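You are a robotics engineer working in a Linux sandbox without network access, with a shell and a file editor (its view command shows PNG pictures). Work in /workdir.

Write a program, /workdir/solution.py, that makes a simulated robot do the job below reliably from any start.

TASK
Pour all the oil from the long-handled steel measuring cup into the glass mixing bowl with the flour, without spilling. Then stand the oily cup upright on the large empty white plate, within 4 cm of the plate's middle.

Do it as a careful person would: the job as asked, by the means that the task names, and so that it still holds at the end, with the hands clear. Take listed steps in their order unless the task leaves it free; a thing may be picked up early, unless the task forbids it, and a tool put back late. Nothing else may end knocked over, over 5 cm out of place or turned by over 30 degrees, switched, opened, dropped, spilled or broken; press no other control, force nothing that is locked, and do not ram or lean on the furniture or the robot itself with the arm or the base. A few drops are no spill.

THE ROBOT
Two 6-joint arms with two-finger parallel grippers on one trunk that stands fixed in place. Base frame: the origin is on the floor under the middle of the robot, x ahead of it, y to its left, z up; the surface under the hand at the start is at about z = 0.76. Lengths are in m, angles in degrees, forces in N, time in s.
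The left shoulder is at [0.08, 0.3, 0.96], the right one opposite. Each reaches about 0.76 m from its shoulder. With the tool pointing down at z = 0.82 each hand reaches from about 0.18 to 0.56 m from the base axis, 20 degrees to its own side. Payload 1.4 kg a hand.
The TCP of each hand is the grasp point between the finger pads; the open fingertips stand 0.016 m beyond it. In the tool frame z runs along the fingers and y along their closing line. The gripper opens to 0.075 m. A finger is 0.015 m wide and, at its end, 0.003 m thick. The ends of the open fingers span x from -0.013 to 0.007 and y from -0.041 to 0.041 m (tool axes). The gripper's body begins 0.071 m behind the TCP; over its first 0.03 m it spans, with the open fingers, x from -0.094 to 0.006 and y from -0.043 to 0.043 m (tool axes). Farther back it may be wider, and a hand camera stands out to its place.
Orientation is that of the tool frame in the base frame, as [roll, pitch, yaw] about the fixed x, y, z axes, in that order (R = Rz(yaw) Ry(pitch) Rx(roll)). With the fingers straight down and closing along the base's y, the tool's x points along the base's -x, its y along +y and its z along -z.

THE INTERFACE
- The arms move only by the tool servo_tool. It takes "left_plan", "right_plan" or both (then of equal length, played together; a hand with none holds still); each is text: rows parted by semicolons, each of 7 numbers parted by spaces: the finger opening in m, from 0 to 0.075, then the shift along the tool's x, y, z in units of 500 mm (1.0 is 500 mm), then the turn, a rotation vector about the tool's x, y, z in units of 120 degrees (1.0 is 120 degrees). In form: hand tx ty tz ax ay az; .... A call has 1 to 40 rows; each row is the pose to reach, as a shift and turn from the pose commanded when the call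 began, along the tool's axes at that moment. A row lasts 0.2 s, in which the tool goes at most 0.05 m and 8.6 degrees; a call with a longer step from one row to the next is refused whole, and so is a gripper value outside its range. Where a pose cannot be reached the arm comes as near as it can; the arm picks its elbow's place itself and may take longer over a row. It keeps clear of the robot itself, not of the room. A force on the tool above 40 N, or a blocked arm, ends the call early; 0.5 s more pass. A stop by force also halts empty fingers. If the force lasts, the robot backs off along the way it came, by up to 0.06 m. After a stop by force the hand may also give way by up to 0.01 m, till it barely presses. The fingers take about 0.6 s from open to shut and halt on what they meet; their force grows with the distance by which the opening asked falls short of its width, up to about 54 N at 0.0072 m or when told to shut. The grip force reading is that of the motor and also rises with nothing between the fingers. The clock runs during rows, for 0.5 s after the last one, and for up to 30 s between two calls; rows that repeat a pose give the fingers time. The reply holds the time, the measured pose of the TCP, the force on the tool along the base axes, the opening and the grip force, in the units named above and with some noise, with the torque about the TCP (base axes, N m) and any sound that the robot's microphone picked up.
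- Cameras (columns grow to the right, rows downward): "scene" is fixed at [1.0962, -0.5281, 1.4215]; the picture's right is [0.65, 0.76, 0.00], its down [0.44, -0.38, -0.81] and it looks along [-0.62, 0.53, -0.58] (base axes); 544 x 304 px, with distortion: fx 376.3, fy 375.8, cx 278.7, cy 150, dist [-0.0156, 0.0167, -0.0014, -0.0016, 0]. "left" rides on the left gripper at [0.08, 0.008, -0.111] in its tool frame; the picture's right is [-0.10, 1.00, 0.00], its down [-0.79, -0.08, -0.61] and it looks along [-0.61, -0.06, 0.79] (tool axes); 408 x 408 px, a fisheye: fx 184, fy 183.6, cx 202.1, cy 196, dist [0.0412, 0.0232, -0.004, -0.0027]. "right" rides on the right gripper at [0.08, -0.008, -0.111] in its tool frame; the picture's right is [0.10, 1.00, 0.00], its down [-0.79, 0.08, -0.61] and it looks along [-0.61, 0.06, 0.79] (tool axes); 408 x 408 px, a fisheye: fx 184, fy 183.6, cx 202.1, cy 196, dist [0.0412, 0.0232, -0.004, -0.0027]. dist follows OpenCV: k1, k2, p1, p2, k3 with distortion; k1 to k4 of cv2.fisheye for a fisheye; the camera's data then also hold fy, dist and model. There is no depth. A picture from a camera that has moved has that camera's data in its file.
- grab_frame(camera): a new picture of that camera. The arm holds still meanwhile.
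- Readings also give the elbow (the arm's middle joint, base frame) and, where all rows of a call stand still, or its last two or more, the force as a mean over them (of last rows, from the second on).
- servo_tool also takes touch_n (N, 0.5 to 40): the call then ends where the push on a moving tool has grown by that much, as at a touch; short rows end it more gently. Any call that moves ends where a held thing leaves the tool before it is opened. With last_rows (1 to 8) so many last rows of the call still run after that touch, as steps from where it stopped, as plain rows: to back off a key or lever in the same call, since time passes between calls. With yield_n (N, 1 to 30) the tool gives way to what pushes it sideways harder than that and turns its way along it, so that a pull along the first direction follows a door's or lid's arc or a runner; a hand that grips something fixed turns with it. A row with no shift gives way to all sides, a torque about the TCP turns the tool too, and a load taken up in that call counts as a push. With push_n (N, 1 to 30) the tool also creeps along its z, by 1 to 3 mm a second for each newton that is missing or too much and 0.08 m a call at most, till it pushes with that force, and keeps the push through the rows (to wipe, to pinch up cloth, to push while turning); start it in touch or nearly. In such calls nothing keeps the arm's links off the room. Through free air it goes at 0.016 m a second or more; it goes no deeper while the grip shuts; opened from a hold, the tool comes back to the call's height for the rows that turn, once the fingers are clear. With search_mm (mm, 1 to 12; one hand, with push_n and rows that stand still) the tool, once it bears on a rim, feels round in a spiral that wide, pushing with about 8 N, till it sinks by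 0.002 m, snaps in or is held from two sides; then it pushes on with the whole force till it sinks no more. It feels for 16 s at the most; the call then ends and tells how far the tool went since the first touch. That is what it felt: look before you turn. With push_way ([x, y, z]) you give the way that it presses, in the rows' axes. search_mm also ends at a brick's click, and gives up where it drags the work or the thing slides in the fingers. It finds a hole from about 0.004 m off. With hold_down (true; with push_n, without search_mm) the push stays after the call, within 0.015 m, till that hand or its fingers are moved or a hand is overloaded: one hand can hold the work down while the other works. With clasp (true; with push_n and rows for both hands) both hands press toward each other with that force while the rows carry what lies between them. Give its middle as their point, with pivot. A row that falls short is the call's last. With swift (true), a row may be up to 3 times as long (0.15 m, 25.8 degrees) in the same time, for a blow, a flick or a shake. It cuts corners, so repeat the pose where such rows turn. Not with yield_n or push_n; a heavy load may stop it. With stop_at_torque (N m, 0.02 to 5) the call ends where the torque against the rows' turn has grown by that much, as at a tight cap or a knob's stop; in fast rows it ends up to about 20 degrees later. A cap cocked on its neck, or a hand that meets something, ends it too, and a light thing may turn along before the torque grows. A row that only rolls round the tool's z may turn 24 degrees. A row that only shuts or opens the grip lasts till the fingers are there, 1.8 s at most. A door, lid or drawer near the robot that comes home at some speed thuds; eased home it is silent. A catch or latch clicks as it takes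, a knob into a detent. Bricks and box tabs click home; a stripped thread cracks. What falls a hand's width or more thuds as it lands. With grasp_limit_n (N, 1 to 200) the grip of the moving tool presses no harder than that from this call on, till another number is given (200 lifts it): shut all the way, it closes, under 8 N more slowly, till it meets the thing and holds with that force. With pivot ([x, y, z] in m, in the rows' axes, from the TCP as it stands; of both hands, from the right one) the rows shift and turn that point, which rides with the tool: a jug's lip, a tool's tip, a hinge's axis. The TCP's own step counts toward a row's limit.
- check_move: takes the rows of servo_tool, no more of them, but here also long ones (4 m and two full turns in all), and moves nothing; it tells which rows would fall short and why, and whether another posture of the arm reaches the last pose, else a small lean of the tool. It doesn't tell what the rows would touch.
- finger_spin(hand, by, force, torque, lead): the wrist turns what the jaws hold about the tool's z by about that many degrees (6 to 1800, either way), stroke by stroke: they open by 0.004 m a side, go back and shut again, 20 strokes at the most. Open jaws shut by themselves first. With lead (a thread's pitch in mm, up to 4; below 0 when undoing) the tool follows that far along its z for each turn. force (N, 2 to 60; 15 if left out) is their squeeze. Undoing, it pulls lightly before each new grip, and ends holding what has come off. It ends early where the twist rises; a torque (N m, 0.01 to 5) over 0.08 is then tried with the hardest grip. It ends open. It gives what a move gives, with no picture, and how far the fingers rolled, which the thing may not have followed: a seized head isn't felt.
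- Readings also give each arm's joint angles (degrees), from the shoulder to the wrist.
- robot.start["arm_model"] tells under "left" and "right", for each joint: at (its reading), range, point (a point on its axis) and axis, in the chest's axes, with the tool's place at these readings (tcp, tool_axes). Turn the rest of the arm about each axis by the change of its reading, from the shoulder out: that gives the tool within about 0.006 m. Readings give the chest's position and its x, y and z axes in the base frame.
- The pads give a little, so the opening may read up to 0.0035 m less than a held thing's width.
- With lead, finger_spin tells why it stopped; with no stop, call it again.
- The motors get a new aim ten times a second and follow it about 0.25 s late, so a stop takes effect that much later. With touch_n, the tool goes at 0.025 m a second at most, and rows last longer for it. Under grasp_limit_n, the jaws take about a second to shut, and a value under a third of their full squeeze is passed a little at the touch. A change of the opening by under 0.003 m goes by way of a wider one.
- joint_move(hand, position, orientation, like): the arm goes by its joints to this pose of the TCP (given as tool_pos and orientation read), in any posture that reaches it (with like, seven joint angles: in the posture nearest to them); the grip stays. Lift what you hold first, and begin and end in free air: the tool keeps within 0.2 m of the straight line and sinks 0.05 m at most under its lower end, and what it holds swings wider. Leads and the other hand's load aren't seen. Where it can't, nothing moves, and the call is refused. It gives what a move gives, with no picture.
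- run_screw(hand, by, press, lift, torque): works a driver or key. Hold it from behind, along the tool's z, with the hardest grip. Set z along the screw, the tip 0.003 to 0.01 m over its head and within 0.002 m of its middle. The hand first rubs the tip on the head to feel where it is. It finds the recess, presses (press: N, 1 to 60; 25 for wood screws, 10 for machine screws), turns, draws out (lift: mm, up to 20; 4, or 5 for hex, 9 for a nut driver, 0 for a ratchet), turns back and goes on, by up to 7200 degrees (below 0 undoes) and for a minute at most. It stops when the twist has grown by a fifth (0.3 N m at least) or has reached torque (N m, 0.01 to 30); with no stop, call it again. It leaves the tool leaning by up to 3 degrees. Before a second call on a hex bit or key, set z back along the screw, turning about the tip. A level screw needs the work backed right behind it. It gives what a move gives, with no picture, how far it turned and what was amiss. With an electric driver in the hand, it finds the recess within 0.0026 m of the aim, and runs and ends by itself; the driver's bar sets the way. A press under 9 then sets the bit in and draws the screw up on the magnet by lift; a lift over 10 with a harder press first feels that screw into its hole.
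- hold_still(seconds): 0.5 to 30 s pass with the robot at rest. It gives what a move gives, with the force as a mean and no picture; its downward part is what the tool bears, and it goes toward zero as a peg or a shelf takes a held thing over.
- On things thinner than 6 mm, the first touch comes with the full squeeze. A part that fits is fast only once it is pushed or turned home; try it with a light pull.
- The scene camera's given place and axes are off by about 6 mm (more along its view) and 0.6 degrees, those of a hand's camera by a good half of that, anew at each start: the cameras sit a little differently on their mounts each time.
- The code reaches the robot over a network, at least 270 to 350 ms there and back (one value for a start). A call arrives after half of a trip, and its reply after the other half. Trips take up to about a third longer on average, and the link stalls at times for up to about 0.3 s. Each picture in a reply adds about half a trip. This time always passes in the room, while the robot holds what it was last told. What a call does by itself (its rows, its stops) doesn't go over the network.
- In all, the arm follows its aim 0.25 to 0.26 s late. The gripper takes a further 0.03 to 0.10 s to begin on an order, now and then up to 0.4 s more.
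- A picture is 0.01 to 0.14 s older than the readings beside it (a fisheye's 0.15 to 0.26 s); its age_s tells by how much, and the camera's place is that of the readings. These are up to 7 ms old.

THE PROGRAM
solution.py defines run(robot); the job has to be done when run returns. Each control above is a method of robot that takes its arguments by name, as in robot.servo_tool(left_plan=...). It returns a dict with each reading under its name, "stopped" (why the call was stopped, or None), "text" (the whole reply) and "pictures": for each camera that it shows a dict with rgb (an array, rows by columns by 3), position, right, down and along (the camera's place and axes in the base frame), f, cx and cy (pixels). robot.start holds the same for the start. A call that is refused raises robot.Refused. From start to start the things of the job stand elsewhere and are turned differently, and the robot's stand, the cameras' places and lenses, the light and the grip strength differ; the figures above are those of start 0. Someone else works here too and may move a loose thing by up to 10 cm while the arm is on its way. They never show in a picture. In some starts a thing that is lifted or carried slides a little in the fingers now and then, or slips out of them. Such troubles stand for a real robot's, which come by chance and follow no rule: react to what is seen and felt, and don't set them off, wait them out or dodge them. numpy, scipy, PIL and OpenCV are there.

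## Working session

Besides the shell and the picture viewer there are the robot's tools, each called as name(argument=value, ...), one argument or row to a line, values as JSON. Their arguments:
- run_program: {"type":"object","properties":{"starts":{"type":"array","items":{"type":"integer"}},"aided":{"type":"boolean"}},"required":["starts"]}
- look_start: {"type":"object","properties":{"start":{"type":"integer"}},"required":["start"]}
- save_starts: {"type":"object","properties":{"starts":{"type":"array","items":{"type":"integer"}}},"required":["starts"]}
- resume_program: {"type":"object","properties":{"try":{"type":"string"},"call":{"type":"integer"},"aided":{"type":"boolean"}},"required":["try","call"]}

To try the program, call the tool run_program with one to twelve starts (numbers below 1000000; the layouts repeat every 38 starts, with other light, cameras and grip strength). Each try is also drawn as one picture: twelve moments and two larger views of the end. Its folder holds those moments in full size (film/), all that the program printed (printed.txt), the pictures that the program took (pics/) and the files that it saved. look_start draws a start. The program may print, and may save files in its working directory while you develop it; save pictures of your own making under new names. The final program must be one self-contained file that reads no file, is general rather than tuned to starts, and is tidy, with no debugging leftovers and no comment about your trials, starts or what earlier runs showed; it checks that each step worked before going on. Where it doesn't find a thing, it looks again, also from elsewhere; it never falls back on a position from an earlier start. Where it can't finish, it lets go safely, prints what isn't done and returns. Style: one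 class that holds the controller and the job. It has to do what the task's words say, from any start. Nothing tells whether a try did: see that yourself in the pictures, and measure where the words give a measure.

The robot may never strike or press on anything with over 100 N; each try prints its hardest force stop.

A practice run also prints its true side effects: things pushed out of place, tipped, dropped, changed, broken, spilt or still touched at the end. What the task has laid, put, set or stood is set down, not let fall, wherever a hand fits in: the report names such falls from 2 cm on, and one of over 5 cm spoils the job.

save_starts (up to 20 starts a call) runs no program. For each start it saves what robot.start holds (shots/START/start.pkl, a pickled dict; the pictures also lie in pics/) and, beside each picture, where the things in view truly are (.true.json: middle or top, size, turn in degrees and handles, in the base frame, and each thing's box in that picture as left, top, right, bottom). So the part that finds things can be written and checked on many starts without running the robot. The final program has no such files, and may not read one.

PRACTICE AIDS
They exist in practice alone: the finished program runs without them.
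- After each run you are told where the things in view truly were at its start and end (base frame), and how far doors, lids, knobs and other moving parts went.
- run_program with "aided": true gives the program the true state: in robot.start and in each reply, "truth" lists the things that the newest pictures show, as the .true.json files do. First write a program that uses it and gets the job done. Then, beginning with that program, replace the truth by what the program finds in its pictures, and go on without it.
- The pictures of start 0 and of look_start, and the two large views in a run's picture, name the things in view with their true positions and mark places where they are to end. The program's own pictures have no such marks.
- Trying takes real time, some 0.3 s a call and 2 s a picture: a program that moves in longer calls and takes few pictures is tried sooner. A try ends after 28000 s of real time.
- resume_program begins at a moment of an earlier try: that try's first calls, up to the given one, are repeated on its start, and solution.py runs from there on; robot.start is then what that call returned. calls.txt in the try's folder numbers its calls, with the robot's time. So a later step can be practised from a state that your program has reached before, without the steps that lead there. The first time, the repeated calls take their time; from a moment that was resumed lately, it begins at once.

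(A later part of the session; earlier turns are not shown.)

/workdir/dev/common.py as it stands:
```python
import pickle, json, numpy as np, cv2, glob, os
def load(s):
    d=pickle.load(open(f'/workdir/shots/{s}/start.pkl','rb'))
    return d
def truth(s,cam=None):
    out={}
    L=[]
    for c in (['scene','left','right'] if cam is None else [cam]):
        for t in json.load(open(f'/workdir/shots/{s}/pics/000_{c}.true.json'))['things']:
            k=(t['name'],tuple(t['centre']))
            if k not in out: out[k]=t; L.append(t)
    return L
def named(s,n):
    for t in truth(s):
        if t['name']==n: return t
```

View /workdir/out/sheet0.png

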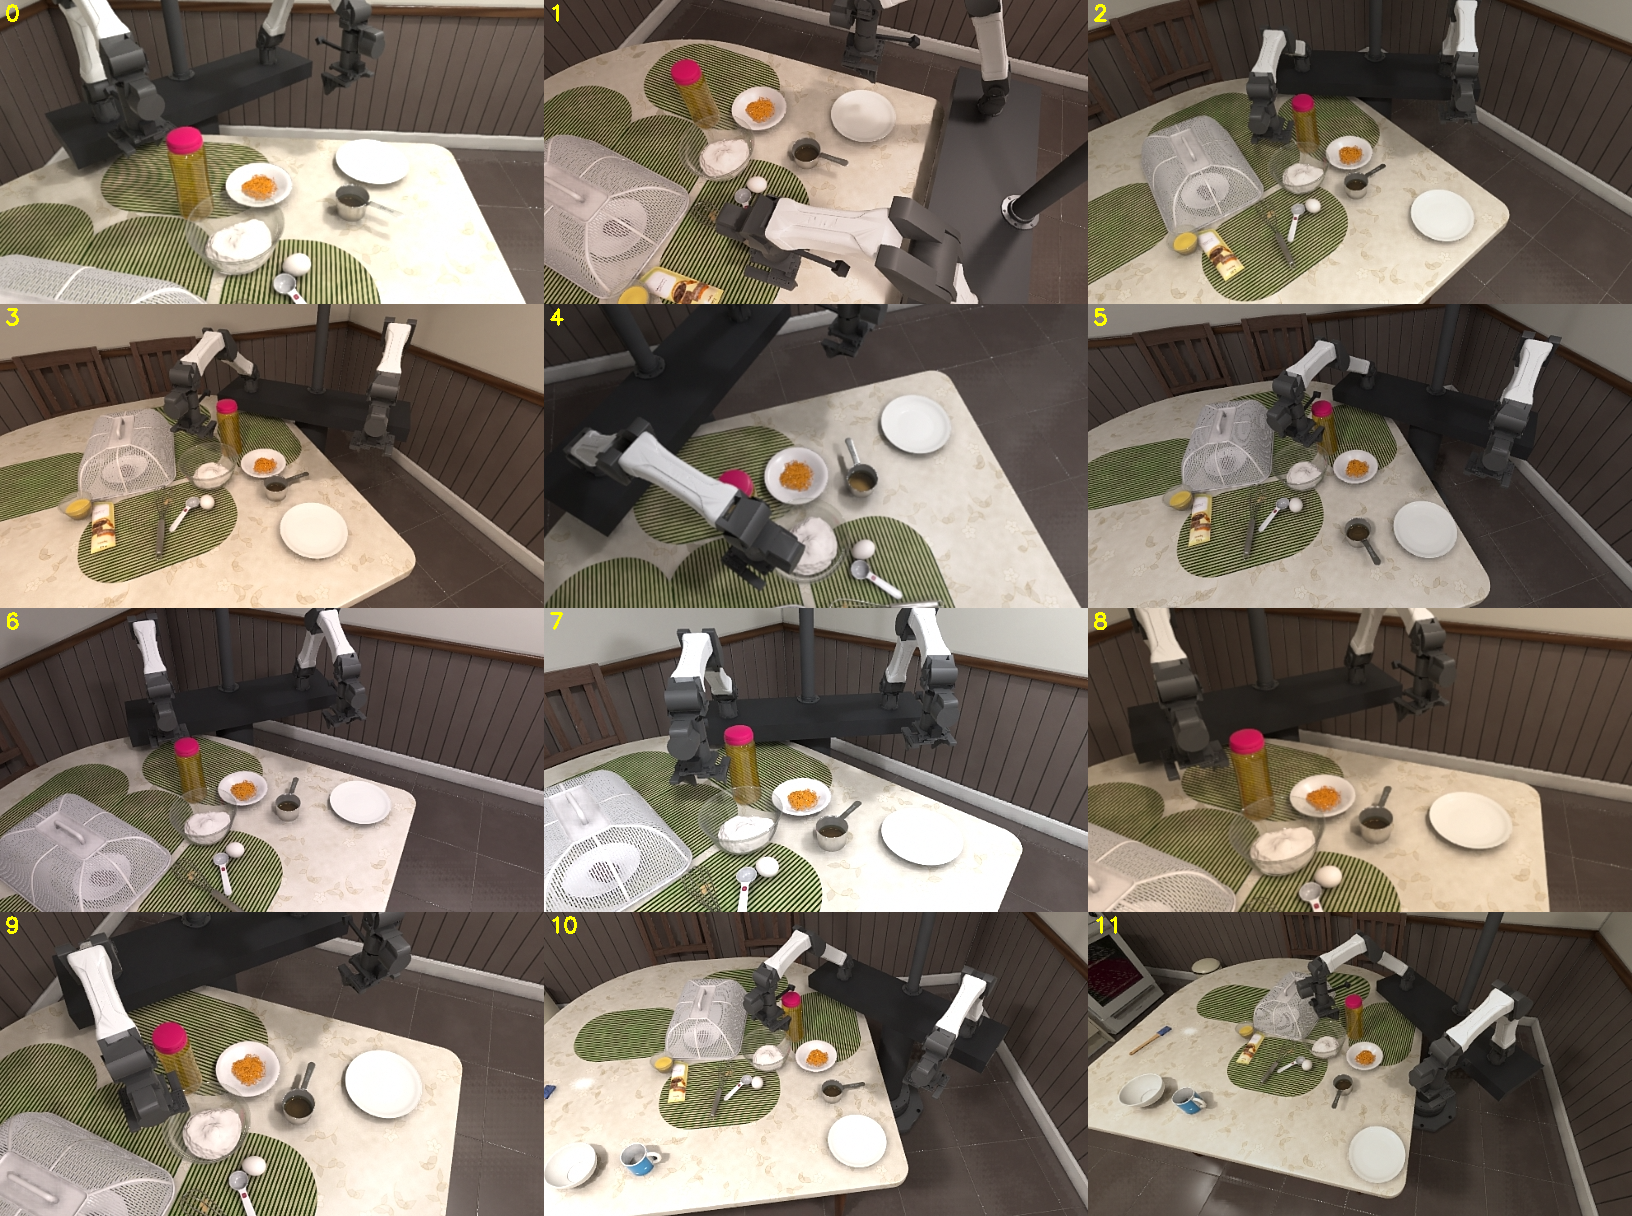

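View /workdir/out/sheet12.png

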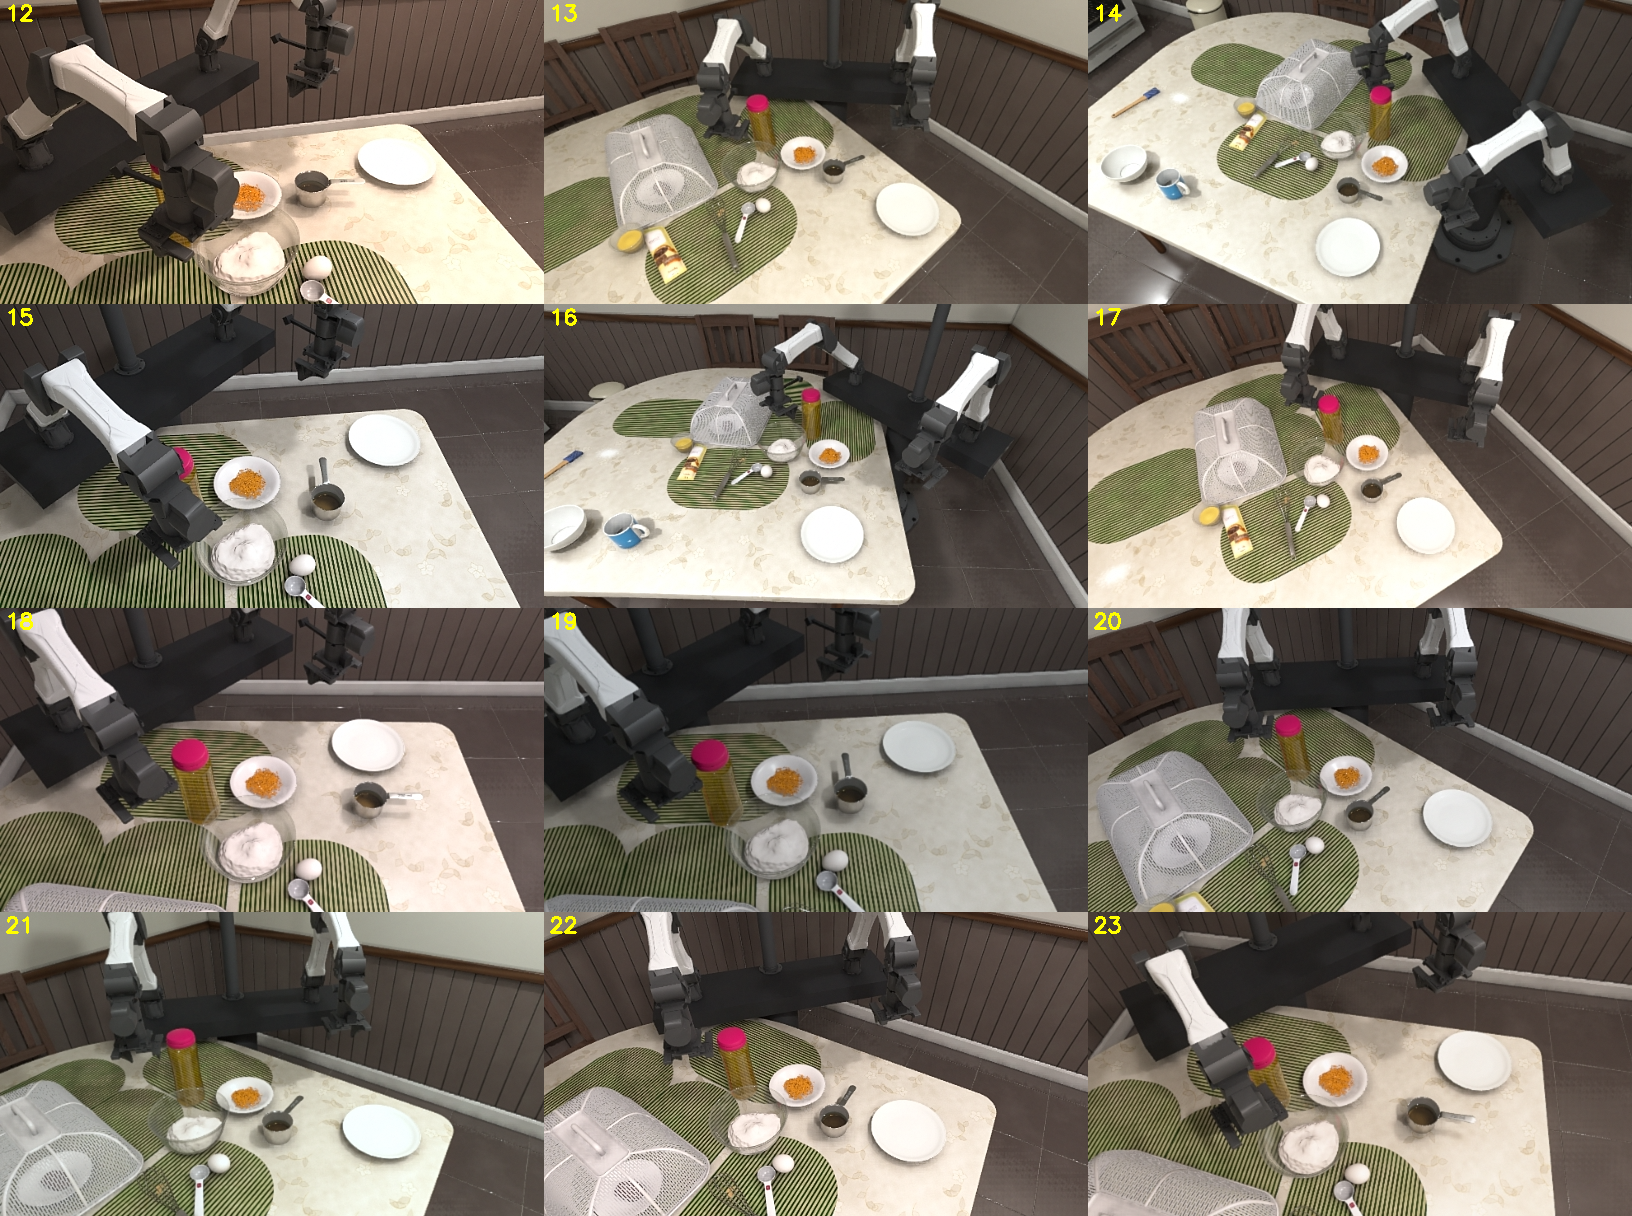

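View /workdir/out/sheet24.png

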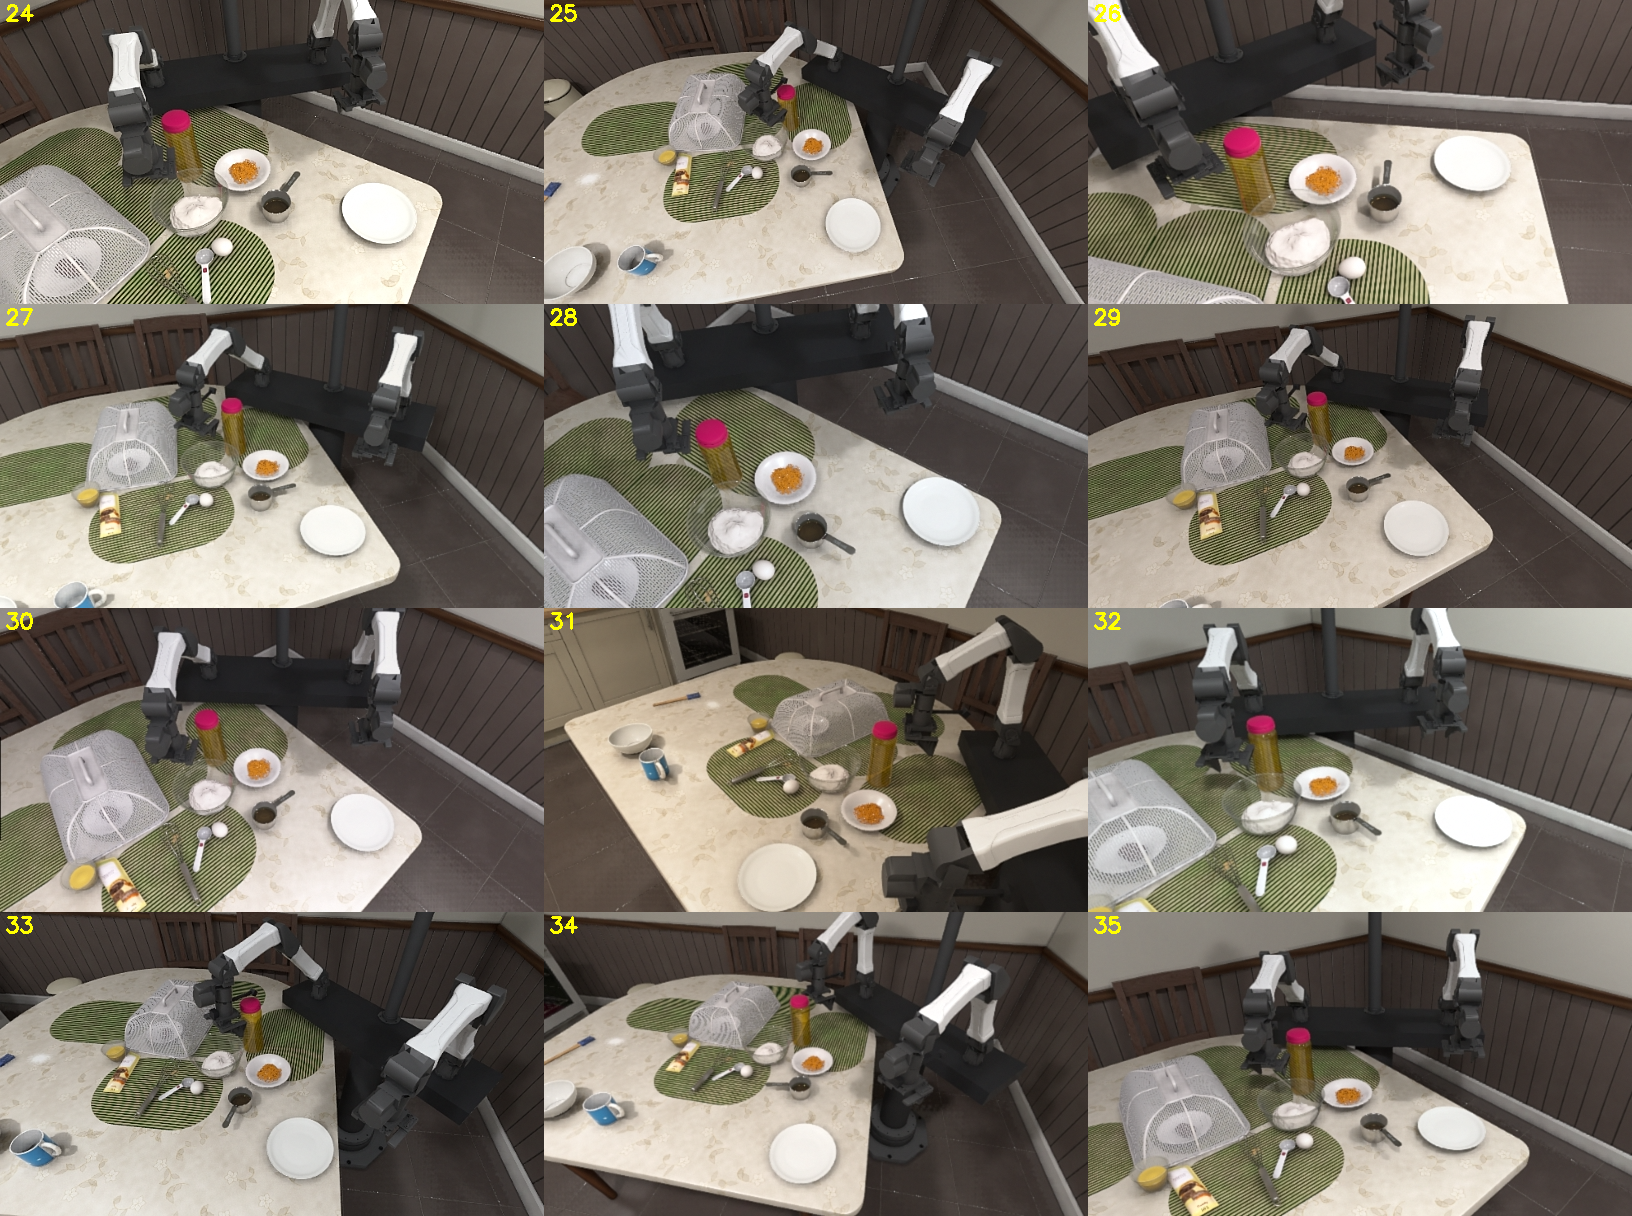

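View /workdir/out/sheet36.png

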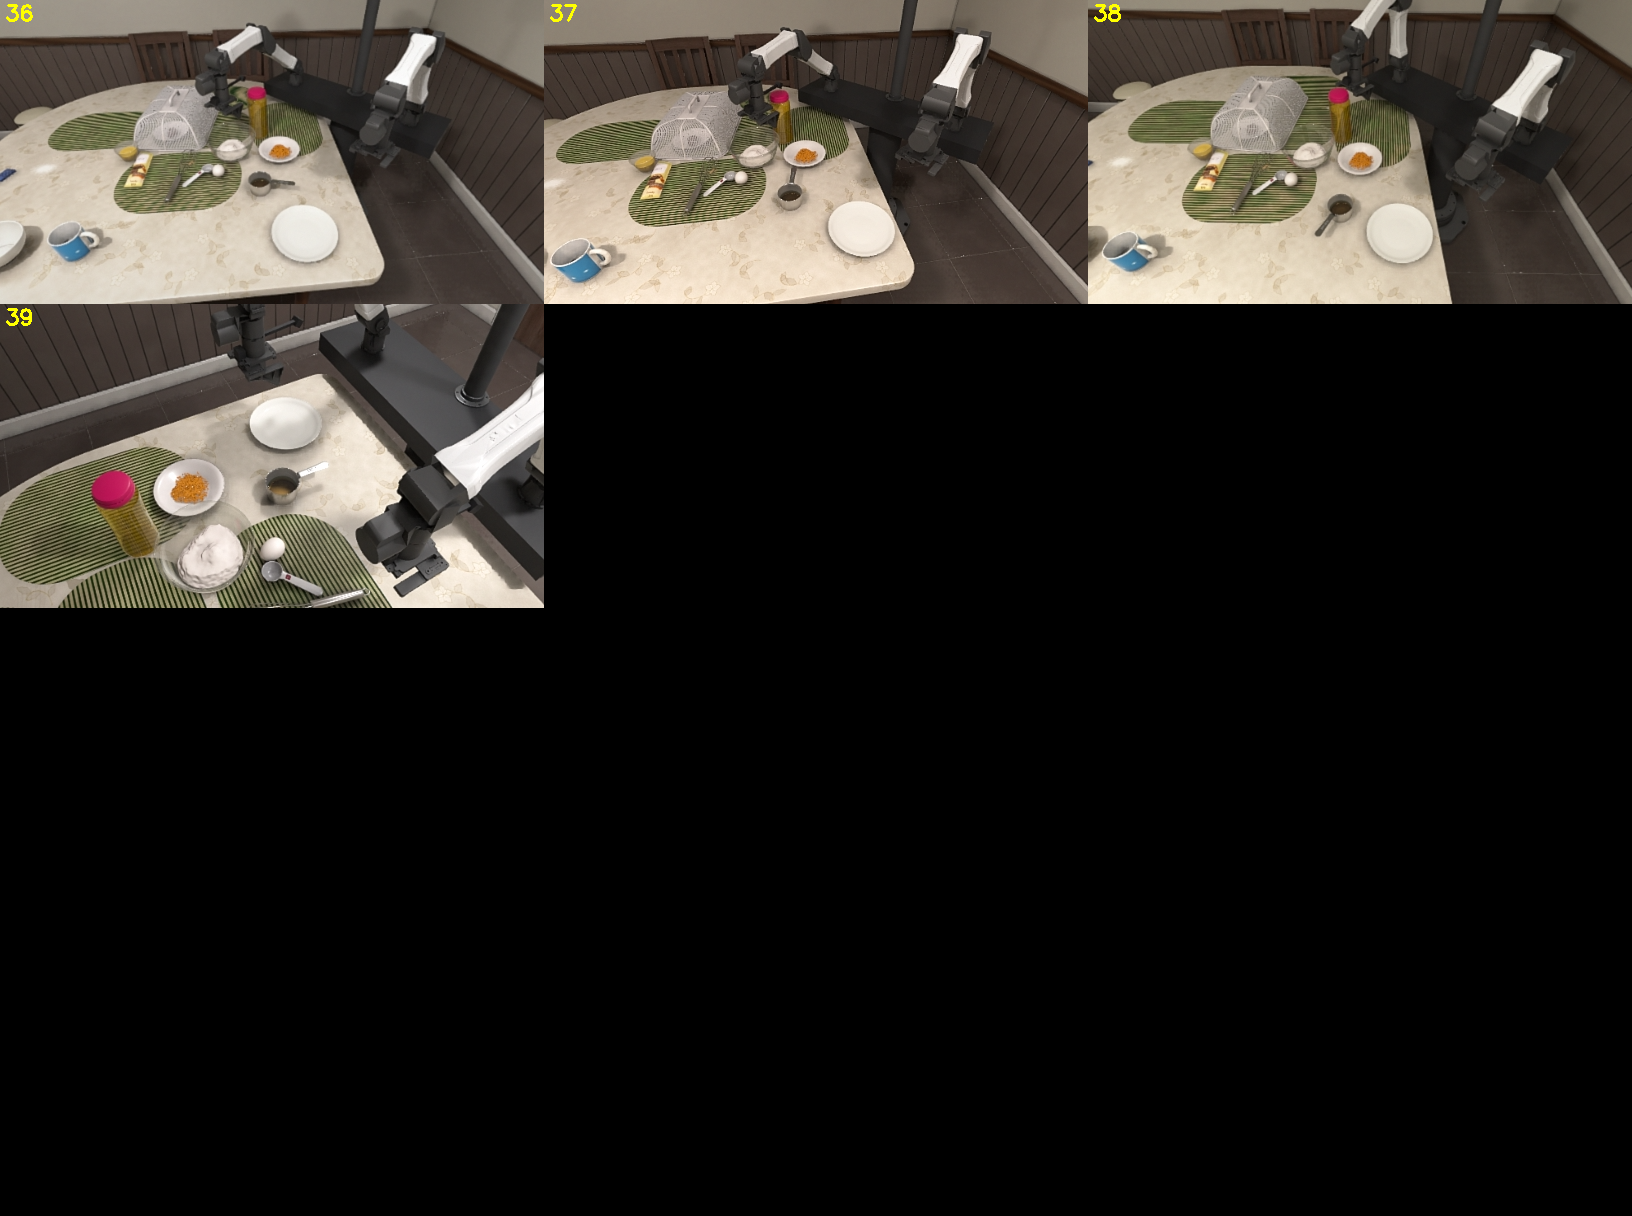

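```bash
cd /workdir/dev; python3 -c "
from common import *
np.set_printoptions(precision=4,suppress=True)
from scipy.spatial.transform import Rotation as Ro
for s in [0,2,33]:
  for h in ['left','right']:
    m=load(s)['arm_model'][h]
    P=np.array(m['point']);A=np.array(m['axis']);T=np.array(m['tcp']);R=np.array(m['tool_axes']).T
    at=np.array(m['at']); tgt=np.array([0,0,0,90,0,90,0.])
    for i in range(6,-1,-1):
        if i==2: continue
        Q=Ro.from_rotvec(A[i]/np.linalg.norm(A[i])*np.radians(tgt[i]-at[i])).as_matrix()
        for j in range(i+1,7):
            P[j]=P[i]+Q@(P[j]-P[i]);A[j]=Q@A[j]
        T=P[i]+Q@(T-P[i]);R=Q@R
    print(s,h);print(np.hstack([P,A]));print(T,R.ravel())
def crop(s,k=8):
    d=load(s);t=[t for t in truth(s,'scene') if t['name']=='measuring cup'][0];b=t['box'];cx,cy=(b[0]+b[2])//2,(b[1]+b[3])//2
    return cv2.resize(d['pictures']['scene']['rgb'][cy-35:cy+35,cx-45:cx+45],None,fx=5,fy=5,interpolation=cv2.INTER_CUBIC)
cv2.imwrite('../out/a.png',np.vstack([np.hstack([crop(s) for s in r]) for r in [[7,12,15],[18,23,32]]])[:,:,::-1])
"
```

```text
0 left
[[ 0.06    0.3    -0.0409  0.      0.     -1.    ]
 [ 0.08    0.3     0.     -0.      1.      0.    ]
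 [ 0.08    0.3     0.      0.      0.      0.    ]
 [ 0.08    0.3     0.264  -0.      1.     -0.    ]
 [ 0.325   0.3     0.324  -0.      1.     -0.    ]
 [ 0.399   0.3     0.3635  0.      0.      1.    ]
 [ 0.4343  0.3     0.324  -1.     -0.0001  0.0001]]
[0.5654 0.3    0.2799] [-0.0001 -0.      1.     -0.0001  1.      0.0001 -1.     -0.     -0.0001]
0 right
[[ 0.06   -0.3    -0.0409  0.      0.      1.    ]
 [ 0.08   -0.3     0.     -0.      1.      0.    ]
 [ 0.08   -0.3     0.      0.      0.      0.    ]
 [ 0.08   -0.3     0.264  -0.      1.      0.    ]
 [ 0.325  -0.3     0.324  -0.      1.      0.    ]
 [ 0.399  -0.2999  0.3636  0.0001  0.     -1.    ]
 [ 0.4343 -0.3     0.3241  1.     -0.      0.0002]]
[ 0.5653 -0.3     0.28  ] [ 0.0002  0.      1.     -0.      1.     -0.     -1.     -0.      0.0002]
2 left
[[ 0.06    0.3    -0.0409  0.      0.     -1.    ]
 [ 0.08    0.3     0.      0.      1.      0.    ]
 [ 0.08    0.3     0.      0.      0.      0.    ]
 [ 0.08    0.2999  0.2639  0.      1.      0.    ]
 [ 0.325   0.3     0.324   0.      1.      0.    ]
 [ 0.399   0.3     0.3635 -0.      0.      1.    ]
 [ 0.4344  0.3     0.324  -1.      0.     -0.    ]]
[0.5653 0.3    0.28  ] [-0. -0.  1.  0.  1. -0. -1. -0.  0.]
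2 right
[[ 0.06   -0.3    -0.0409  0.      0.      1.    ]
 [ 0.08   -0.2999  0.      0.      1.      0.    ]
 [ 0.08   -0.2999  0.      0.      0.      0.    ]
 [ 0.08   -0.3     0.2639  0.      1.     -0.    ]
 [ 0.325  -0.3     0.324   0.      1.      0.    ]
 [ 0.399  -0.3     0.3635  0.0001  0.     -1.    ]
 [ 0.4343 -0.3     0.324   1.     -0.0001  0.0001]]
[ 0.5652 -0.3     0.28  ] [ 0.0001  0.0001  1.      0.0001  1.     -0.0001 -1.      0.      0.0001]
33 left
[[ 0.06    0.3    -0.0409  0.      0.     -1.    ]
 [ 0.08    0.2999  0.     -0.0001  1.      0.    ]
 [ 0.08    0.2999  0.      0.      0.      0.    ]
 [ 0.08    0.3     0.264  -0.0001  1.      0.    ]
 [ 0.325   0.3     0.3241 -0.0001  1.     -0.    ]
 [ 0.3991  0.3     0.3636 -0.     -0.      1.    ]
 [ 0.4343  0.3001  0.3241 -1.     -0.     -0.    ]]
[0.5653 0.3    0.28  ] [ 0.     -0.0001  1.      0.0001  1.      0.     -1.      0.      0.    ]
33 right
[[ 0.06   -0.3    -0.0409  0.      0.      1.    ]
 [ 0.08   -0.2999  0.      0.0001  1.      0.    ]
 [ 0.08   -0.2999  0.      0.      0.      0.    ]
 [ 0.08   -0.2999  0.264   0.0001  1.      0.    ]
 [ 0.325  -0.3     0.324   0.0001  1.      0.    ]
 [ 0.399  -0.3     0.3635 -0.0001  0.     -1.    ]
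 [ 0.4343 -0.3001  0.324   1.     -0.0001 -0.0001]]
[ 0.5653 -0.3001  0.28  ] [-0.0001  0.0001  1.     -0.0001  1.     -0.0001 -1.     -0.     -0.0001]
```

View /workdir/out/a.png

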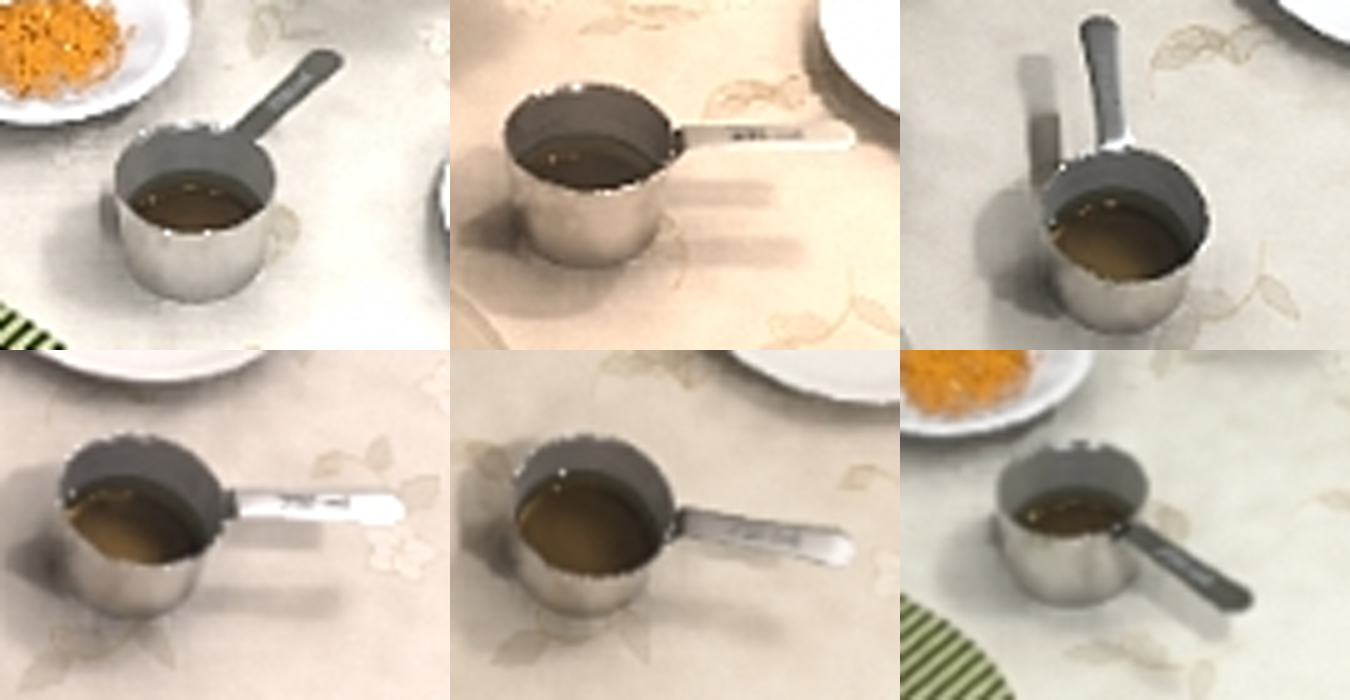

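```bash
cd /workdir/dev; cat > kin.py <<'E'
import numpy as np
from scipy.spatial.transform import Rotation as Ro
def rx(a): c,s=np.cos(a),np.sin(a); return np.array([[1,0,0],[0,c,-s],[0,s,c]])
def ry(a): c,s=np.cos(a),np.sin(a); return np.array([[c,0,s],[0,1,0],[-s,0,c]])
def rz(a): c,s=np.cos(a),np.sin(a); return np.array([[c,-s,0],[s,c,0],[0,0,1]])
R0=np.array([[0,0,1.],[0,1,0],[-1,0,0]])
L1=0.264; L2=np.hypot(.245,.06); B2=np.arctan2(.06,.245)
LO=np.array([-148,-88,2,-88,2,-118.]);HI=np.array([173,118,175,88,178,118.])
def ik(side,p,R):
    y0=0.3 if side=='left' else -0.3
    W=p-0.1663*R[:,2]-0.044*R[:,0]
    q1=np.arctan2(W[1]-y0,W[0]-0.06)
    M=rz(-q1)@R@R0.T   # = Ry(phi) Rz(-a5) Rx(q6)
    a5=-np.arcsin(np.clip(M[1,0],-1,1)); phi=np.arctan2(-M[2,0],M[0,0])
    N=(ry(phi)@rz(-a5)).T@M; q6=np.arctan2(N[2,1],N[1,1])
    r=np.hypot(W[0]-0.06,W[1]-y0)-0.02-0.074*np.cos(phi); h=W[2]-0.96+0.074*np.sin(phi)
    d=np.hypot(r,h); slack=L1+L2-d
    dd=min(d,L1+L2-1e-9)
    a=np.arccos(np.clip((L1**2+dd**2-L2**2)/(2*L1*dd),-1,1)); g=np.arccos(np.clip((L1**2+L2**2-dd**2)/(2*L1*L2),-1,1))
    q2=np.pi/2-np.arctan2(h,r)-a
    e=np.pi/2-g+B2
    q4=phi-q2-e
    q=np.degrees([q1,q2,e+np.pi/2,q4,a5+np.pi/2,q6])
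    if side=='left': q[0]*=-1;q[4]=180-q[4];q[5]*=-1
    return q,slack
def margin(side,p,R):
    q,s=ik(side,p,R); m=np.minimum(q-LO,HI-q)
    return s,m.min(),q
def tool(az,tilt,flip=False):
    # fingers point toward azimuth az, tilt from straight down
    R=rz(np.radians(az))@ry(np.radians(90-tilt))@R0
    return R@rz(np.pi) if flip else R
if __name__=='__main__':
    from common import *
    np.set_printoptions(precision=1,suppress=True)
    for s in [0,2]:
        d=load(s)
        for h in ['left','right']:
            print(ik(h,np.array(d[h+'_tool_pos']),Ro.from_euler('xyz',d[h+'_orientation'],degrees=True).as_matrix()),d[h+'_joint angles'])
    for s in range(38):
        c=named(s,'measuring cup');yaw=c['yaw'];u=np.array([np.cos(np.radians(yaw)),np.sin(np.radians(yaw)),0])
        C=np.array(c['centre'])-0.0435*u;C[2]=0.81
        out=f'{s} yaw {yaw} C {C[0]:.3f} {C[1]:.3f} '
        for h in ['left','right']:
            for nm,az in [('end',yaw+180),('over',yaw)]:
                ok=[t for t in range(-30,85,5) if (lambda m:m[0]>0.01 and m[1]>5)(margin(h,C+0.07*u,tool(az,t)))]
                if ok: out+=f' | {h} {nm} {min(ok)}..{max(ok)}'
            y0=.3 if h=='left' else -.3
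            az=np.degrees(np.arctan2(C[1]-y0,C[0]-.06))
            ok=[t for t in range(0,85,5) if (lambda m:m[0]>0.01 and m[1]>5)(margin(h,C-[0,0,.028],tool(az,t)))]
            if ok: out+=f' | {h} body {min(ok)}..{max(ok)} rel {(yaw-az+180)%360-180:.0f}'
        print(out)
E
python3 kin.py
```

```text
(array([ 0.2, 26.6, 93.4, 59.8, 89.7, -0.3]), np.float64(0.11952240152026133)) [0.3, 26.6, 0.0, 93.3, 59.8, 89.7, -0.3]
(array([ -0.3,   7.9, 118.4,  53.6,  89.8,  -0.3]), np.float64(0.2005421902294438)) [-0.2, 7.9, 0.0, 118.4, 53.6, 89.8, -0.2]
(array([-0. , 26.3, 92.3, 62. , 90.4, -0.3]), np.float64(0.11653993646214528)) [0.0, 26.4, 0.0, 92.3, 62.0, 90.4, -0.3]
(array([-0.2, 51.9, 52.9, 74.5, 89.7, -0.2]), np.float64(0.029860505584293984)) [-0.2, 51.9, 0.0, 53.0, 74.5, 89.7, -0.2]
0 yaw 16.0 C 0.711 0.023  | left body 60..80 rel 39 | right body 70..80 rel -10
1 yaw 179.0 C 0.512 -0.013  | left end 5..80 | left body 20..80 rel -146 | right end 0..80 | right body 15..80 rel 147
2 yaw 132.0 C 0.634 -0.027  | left end 30..80 | left body 45..80 rel 162 | right body 40..80 rel 107
3 yaw 135.0 C 0.590 0.026  | left end 15..80 | left body 30..80 rel 162 | right body 35..80 rel 103
4 yaw 135.0 C 0.637 -0.001  | left end 30..80 | left body 45..80 rel 163 | right body 45..80 rel 108
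5 yaw 57.0 C 0.716 0.007  | left body 65..80 rel 81 | right body 70..80 rel 32
6 yaw 146.0 C 0.653 0.010  | left end 30..80 | left body 45..80 rel 172 | right body 50..80 rel 118
7 yaw 135.0 C 0.637 -0.001  | left end 30..80 | left body 45..80 rel 163 | right body 45..80 rel 108
8 yaw 135.0 C 0.673 0.034  | left end 35..80 | left body 50..80 rel 158 | right body 60..80 rel 106
9 yaw 135.0 C 0.637 -0.001  | left end 30..80 | left body 45..80 rel 163 | right body 45..80 rel 108
10 yaw 138.0 C 0.582 0.025  | left end 15..80 | left body 30..80 rel 166 | right body 35..80 rel 106
11 yaw 43.0 C 0.637 0.025  | left body 40..80 rel 68 | right over 70..80 | right body 45..80 rel 14
12 yaw 34.0 C 0.596 0.032  | left over 65..80 | left body 30..80 rel 61 | right over 60..80 | right body 40..80 rel 2
13 yaw 121.0 C 0.560 0.056  | left end 10..80 | left body 20..80 rel 147 | right body 35..80 rel 86
14 yaw 135.0 C 0.673 0.034  | left end 35..80 | left body 50..80 rel 158 | right body 60..80 rel 106
15 yaw 130.0 C 0.670 0.007  | left end 40..80 | left body 50..80 rel 156 | right body 55..80 rel 103
16 yaw 135.0 C 0.637 -0.001  | left end 30..80 | left body 45..80 rel 163 | right body 45..80 rel 108
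17 yaw 135.0 C 0.673 0.034  | left end 35..80 | left body 50..80 rel 158 | right body 60..80 rel 106
18 yaw 44.0 C 0.736 0.109  | left body 60..80 rel 60
19 yaw 135.0 C 0.673 0.034  | left end 35..80 | left body 50..80 rel 158 | right body 60..80 rel 106
20 yaw 131.0 C 0.674 0.005  | left end 40..80 | left body 50..80 rel 157 | right body 55..80 rel 105
21 yaw 135.0 C 0.673 0.034  | left end 35..80 | left body 50..80 rel 158 | right body 60..80 rel 106
22 yaw 135.0 C 0.673 0.034  | left end 35..80 | left body 50..80 rel 158 | right body 60..80 rel 106
23 yaw 44.0 C 0.689 0.052  | left body 50..80 rel 66 | right body 65..80 rel 15
24 yaw 135.0 C 0.637 -0.001  | left end 30..80 | left body 45..80 rel 163 | right body 45..80 rel 108
25 yaw 126.0 C 0.632 -0.073  | left end 40..80 | left body 55..80 rel 159 | right body 35..80 rel 104
26 yaw 135.0 C 0.673 0.034  | left end 35..80 | left body 50..80 rel 158 | right body 60..80 rel 106
27 yaw 135.0 C 0.637 -0.001  | left end 30..80 | left body 45..80 rel 163 | right body 45..80 rel 108
28 yaw 46.0 C 0.684 0.006  | left body 55..80 rel 71 | right body 55..80 rel 20
29 yaw 132.0 C 0.665 0.024  | left end 35..80 | left body 50..80 rel 157 | right body 55..80 rel 104
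30 yaw 132.0 C 0.669 -0.024  | left end 40..80 | left body 55..80 rel 160 | right body 50..80 rel 108
31 yaw 135.0 C 0.673 -0.036  | left end 40..80 | left body 60..80 rel 164 | right body 50..80 rel 112
32 yaw 37.0 C 0.644 -0.008  | left body 45..80 rel 65 | right over 65..80 | right body 45..80 rel 10
33 yaw 33.0 C 0.632 -0.082  | left body 55..80 rel 67 | right over 55..80 | right body 35..80 rel 12
34 yaw -33.0 C 0.630 0.008  | left over 60..80 | left body 40..80 rel -6 | right body 45..80 rel -61
35 yaw 37.0 C 0.654 0.034  | left body 45..80 rel 61 | right body 50..80 rel 8
36 yaw 120.0 C 0.675 0.011  | left end 45..80 | left body 50..80 rel 145 | right body 55..80 rel 93
37 yaw -145.0 C 0.691 -0.020  | left body 60..80 rel -118 | right end 40..80 | right body 55..80 rel -169
```

```bash
cd /workdir
cat > dev/lib.py <<'E'
import numpy as np, pickle, cv2
from scipy.spatial.transform import Rotation as Ro
np.set_printoptions(precision=4,suppress=True,linewidth=200)
def rx(a): c,s=np.cos(a),np.sin(a); return np.array([[1,0,0],[0,c,-s],[0,s,c]])
def ry(a): c,s=np.cos(a),np.sin(a); return np.array([[c,0,s],[0,1,0],[-s,0,c]])
def rz(a): c,s=np.cos(a),np.sin(a); return np.array([[c,-s,0],[s,c,0],[0,0,1]])
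R0=np.array([[0,0,1.],[0,1,0],[-1,0,0]])
def tool(az,tilt): return rz(np.radians(az))@ry(np.radians(90-tilt))@R0
class B:
    def __init__(s,robot):
        s.r=robot; s.last=robot.start; s.log=[('start',robot.start)]
        s.cmd={h:s.pose(h) for h in ('left','right')}; s.open={h:s.last[h+'_opening'] for h in ('left','right')}
        s.truth={}; s.note(robot.start)
    def note(s,o):
        for t in o.get('truth',[]): s.truth[t['name']]=t
    def pose(s,h): return np.array(s.last[h+'_tool_pos']),Ro.from_euler('xyz',s.last[h+'_orientation'],degrees=True).as_matrix()
    def path(s,h,poses,g=None,tag='',**kw):
        if g is not None: s.open[h]=g
        for k in range(0,len(poses),40):
            p0,r0=s.cmd[h]; rows=[]
            for p,R in poses[k:k+40]:
                rows.append(' '.join('%.5f'%v for v in [min(s.open[h],.075),*(r0.T@(p-p0)/.5),*(Ro.from_matrix(r0.T@R).as_rotvec(degrees=True)/120)]))
            o=s.r.servo_tool(**{h+'_plan':';'.join(rows)},**kw); s.last={**s.last,**o}; s.note(o); s.log.append((tag,o))
            s.cmd[h]=poses[k:k+40][-1]
            pm,Rm=s.pose(h)
            print(tag,'t',o['time_s'],'pos',pm,'err mm',np.round((pm-s.cmd[h][0])*1e3,1),'deg',np.round(Ro.from_matrix(Rm@s.cmd[h][1].T).as_rotvec(degrees=True),1),'F',o[h+'_wrist_force'],'open',o[h+'_opening'],o[h+'_grasp_force'],o['stopped'],list(o.get('pictures',{})))
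            if o['stopped']:
                print(o['text']); s.cmd[h]=s.pose(h); break
        return o
    def move(s,h,p,R=None,g=None,v=.03,w=6,hold=1,**kw):
        p0,r0=s.cmd[h]; R=r0 if R is None else R; p=np.array(p,float)
        rv=Ro.from_matrix(R@r0.T).as_rotvec()
        n=max(1,int(np.ceil(max(np.linalg.norm(p-p0)/v,np.degrees(np.linalg.norm(rv))/w))))
        P=[(p0+(p-p0)*i/n,Ro.from_rotvec(rv*i/n).as_matrix()@r0) for i in range(1,n+1)]
        return s.path(h,P+[P[-1]]*hold,g,**kw)
    def goto(s,h,p,R,it=2,**kw):
        s.move(h,p,R,**kw)
        for _ in range(it):
            pm,Rm=s.pose(h); pc,Rc=s.cmd[h]
            s.move(h,pc+p-pm,R@Rm.T@Rc,tag='  fix')
            print('     residual',(s.pose(h)[0]-p)*1e3)
    def look(s,c,tag=''):
        o=s.r.grab_frame(camera=c); s.note(o); s.log.append((tag,{**s.last,**o})); return o
    def save(s): pickle.dump(s.log,open('log.pkl','wb'))
    def cup(s):
        c=s.truth['measuring cup'];u=np.array([np.cos(np.radians(c['yaw'])),np.sin(np.radians(c['yaw'])),0])
        C=np.array(c['centre'])-0.0435*u;C[2]=0.81
        return C,u,c['yaw']
E
cat dev/lib.py > solution.py; cat >> solution.py <<'E'
def run(robot):
    b=B(robot); h='left'
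    try:
        C,u,yaw=b.cup()
        print(robot.check_move(left_plan='0.075 0 0 -0.1 0 0 0; 0.075 -1 0 -0.1 0 0 0'))
        o=b.move(h,b.cmd[h][0]+[0,0,.08],tag='up'); print(o['text']); print(o.keys())
        R=tool(yaw+180,45); G=C+0.075*u
        b.goto(h,G-0.08*R[:,2]+[0,0,.04],R,tag='pre')
        o=b.look(h,'pre'); print(o['text'],o.keys()); b.look('scene')
        b.goto(h,G-0.04*R[:,2],R,tag='pre2')
        b.look(h,'pre2'); b.look('scene')
        b.goto(h,G,R,tag='at',v=.01)
        b.look(h,'at'); b.look('scene')
        b.move(h,b.cmd[h][0],g=0.0,hold=5,tag='shut')
        b.look(h,'shut'); b.look('scene')
        b.move(h,b.cmd[h][0]+[0,0,.06],v=.01,tag='lift')
        b.look(h,'lift'); b.look('scene'); print(b.truth['measuring cup'])
        robot.hold_still(seconds=10)
        b.look(h,'lift'); b.look('scene'); print(b.truth['measuring cup'])
        b.move(h,b.cmd[h][0]-[0,0,.06],v=.01,tag='down')
        b.move(h,b.cmd[h][0],g=0.075,hold=5,tag='open')
        b.move(h,b.cmd[h][0]-0.08*R[:,2],tag='back')
        b.look(h,'back'); b.look('scene'); print(b.truth['measuring cup'])
    finally: b.save()
E
```

```text
(no output)
```

run_program(
  starts=[7],
  aided=true,
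)

```text
start 7: the program ran to its end; ended at 44 s after 31 calls; force stops 0; side effects: none; picture: runs/003_start7/film.png
truly, at the start (base frame, m): measuring cup middle [0.606, 0.03, 0.786], turned 135.0 degrees; glass mixing bowl middle [0.596, -0.218, 0.805], turned 135.0 degrees; side plate middle [0.658, 0.225, 0.77], turned 134.0 degrees; oil bottle middle [0.431, -0.222, 0.868], turned 135.0 degrees; bottle cap middle [0.431, -0.222, 0.97], turned 135.0 degrees; striped place mat middle [0.556, -0.456, 0.761], turned 135.0 degrees; plate middle [0.476, -0.065, 0.776], turned 135.0 degrees; striped place mat middle [0.294, -0.17, 0.761], turned -137.0 degrees; egg middle [0.719, -0.16, 0.783], turned 139.0 degrees; food cover middle [0.599, -0.577, 0.84], turned 128.0 degrees; measuring spoon middle [0.778, -0.207, 0.771], turned -4.0 degrees; fried meat patty middle [0.681, -0.525, 0.773], turned -120.0 degrees; saucer middle [0.681, -0.524, 0.775], turned 135.0 degrees; striped place mat middle [0.826, -0.254, 0.761], turned 135.0 degrees; whisk middle [0.826, -0.252, 0.779], turned -146.0 degrees; striped place mat middle [0.338, -0.643, 0.761], turned 135.0 degrees
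truly, at the end (base frame, m): measuring cup middle [0.608, 0.034, 0.786], turned 135.0 degrees; glass mixing bowl middle [0.596, -0.218, 0.805], turned 135.0 degrees; side plate middle [0.658, 0.225, 0.77], turned 134.0 degrees; oil bottle middle [0.431, -0.222, 0.868], turned 135.0 degrees; bottle cap middle [0.431, -0.222, 0.97], turned 135.0 degrees; plate middle [0.476, -0.065, 0.776], turned 135.0 degrees; striped place mat middle [0.556, -0.456, 0.761], turned 135.0 degrees; striped place mat middle [0.294, -0.17, 0.761], turned -137.0 degrees; egg middle [0.719, -0.16, 0.783], turned 139.0 degrees; food cover middle [0.599, -0.577, 0.84], turned 128.0 degrees; measuring spoon middle [0.778, -0.207, 0.771], turned -4.0 degrees; fried meat patty middle [0.681, -0.525, 0.773], turned -120.0 degrees; saucer middle [0.681, -0.524, 0.775], turned 135.0 degrees; striped place mat middle [0.826, -0.254, 0.761], turned 135.0 degrees; whisk middle [0.826, -0.252, 0.779], turned -146.0 degrees; striped place mat middle [0.338, -0.643, 0.761], turned 135.0 degrees
75 0.1 None []
  fix t 6.2 pos [0.5427 0.0927 0.9038] err mm [-1.   4.1  1. ] deg [0.2 0.3 0.6] F [-4.1, 1.4, 0.1] open 0.075 0.0 None []
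     residual [-1.0261  0.4261 -2.7685]
  fix t 7.4 pos [0.5427 0.0912 0.9051] err mm [-2.   3.  -0.5] deg [0.2 0.6 0.4] F [0.5, 0.6, -0.9] open 0.075 0.0 None []
     residual [-1.0261 -1.0739 -1.4685]
taken dict_keys(['stopped', 'text', 'taken', 'truth', 'pictures'])
pre2 t 9.9 pos [0.5612 0.0756 0.8406] err mm [-2.5  3.3  2.3] deg [-0.1  0.1 -0.3] F [-4.4, 2.6, 1.2] open 0.075 0.1 None []
  fix t 11.1 pos [0.5657 0.0714 0.8392] err mm [-0.6  2.5  3.2] deg [ 0.1 -0.2 -0.1] F [-3.3, 2.3, -0.3] open 0.075 0.0 None []
     residual [ 1.9739 -0.8739  0.9157]
  fix t 12.3 pos [0.5657 0.0714 0.8392] err mm [1.4 1.6 4.1] deg [ 0.2 -0.5  0.1] F [-2.1, 0.5, 0.9] open 0.075 0.1 None []
     residual [ 1.9739 -0.8739  0.9157]
at t 15.0 pos [0.5824 0.0556 0.8133] err mm [-1.3  3.3  3.3] deg [ 0.  -0.1 -0.1] F [-8.6, 2.3, 1.3] open 0.075 0.0 None []
  fix t 16.2 pos [0.5836 0.0515 0.8093] err mm [-1.5  2.6  2.6] deg [ 0.1  0.  -0.3] F [-8.2, 3.6, 1.6] open 0.075 0.0 None []
     residual [-0.1261 -0.7739 -0.7   ]
  fix t 17.4 pos [0.5839 0.0515 0.8096] err mm [-1.3  1.8  2.2] deg [ 0.1  0.1 -0.3] F [-2.2, 1.9, 0.3] open 0.075 0.0 None []
     residual [ 0.1739 -0.7739 -0.4   ]
shut t 20.8 pos [0.5838 0.0512 0.8096] err mm [-1.4  1.5  2.2] deg [ 0.1  0.1 -0.3] F [-4.1, 3.1, -0.2] open 0.0166 57.2 None []
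lift t 23.8 pos [0.5748 0.0548 0.844 ] err mm [-10.4   5.1 -23.4] deg [ 1.4  3.2 -0.3] F [-3.0, 0.7, -4.4] open 0.0166 56.8 None []
{'name': 'measuring cup', 'centre': [0.6, 0.038, 0.817], 'size': [0.165, 0.078, 0.052], 'yaw': 135.0, 'tilt': 4, 'foot_top_z': [0.786, 0.849], 'handles': [[0.567, 0.071, 0.844]]}
{'name': 'measuring cup', 'centre': [0.6, 0.037, 0.819], 'size': [0.165, 0.078, 0.052], 'yaw': 135.0, 'tilt': 3, 'foot_top_z': [0.788, 0.85], 'handles': [[0.567, 0.071, 0.845]]}
down t 38.8 pos [0.5825 0.0513 0.8103] err mm [-2.7  1.6  2.9] deg [ 0.4  0.6 -0.2] F [-4.6, 2.4, 3.7] open 0.0166 57.4 None []
open t 41.2 pos [0.5859 0.0507 0.8123] err mm [0.7 1.  4.9] deg [ 0.1 -0.3 -0.1] F [0.8, -0.6, 0.1] open 0.0748 0.0 None []
back t 42.8 pos [0.5467 0.0892 0.8616] err mm [ 1.5 -0.5 -2.4] deg [ 0.2 -0.1  0.2] F [3.8, -2.1, -0.5] open 0.0748 0.0 None []
{'name': 'measuring cup', 'centre': [0.608, 0.034, 0.786], 'size': [0.165, 0.078, 0.052], 'yaw': 135.0, 'tilt': 0, 'foot_top_z': [0.76, 0.812], 'handles': [[0.574, 0.068, 0.81]]}
```

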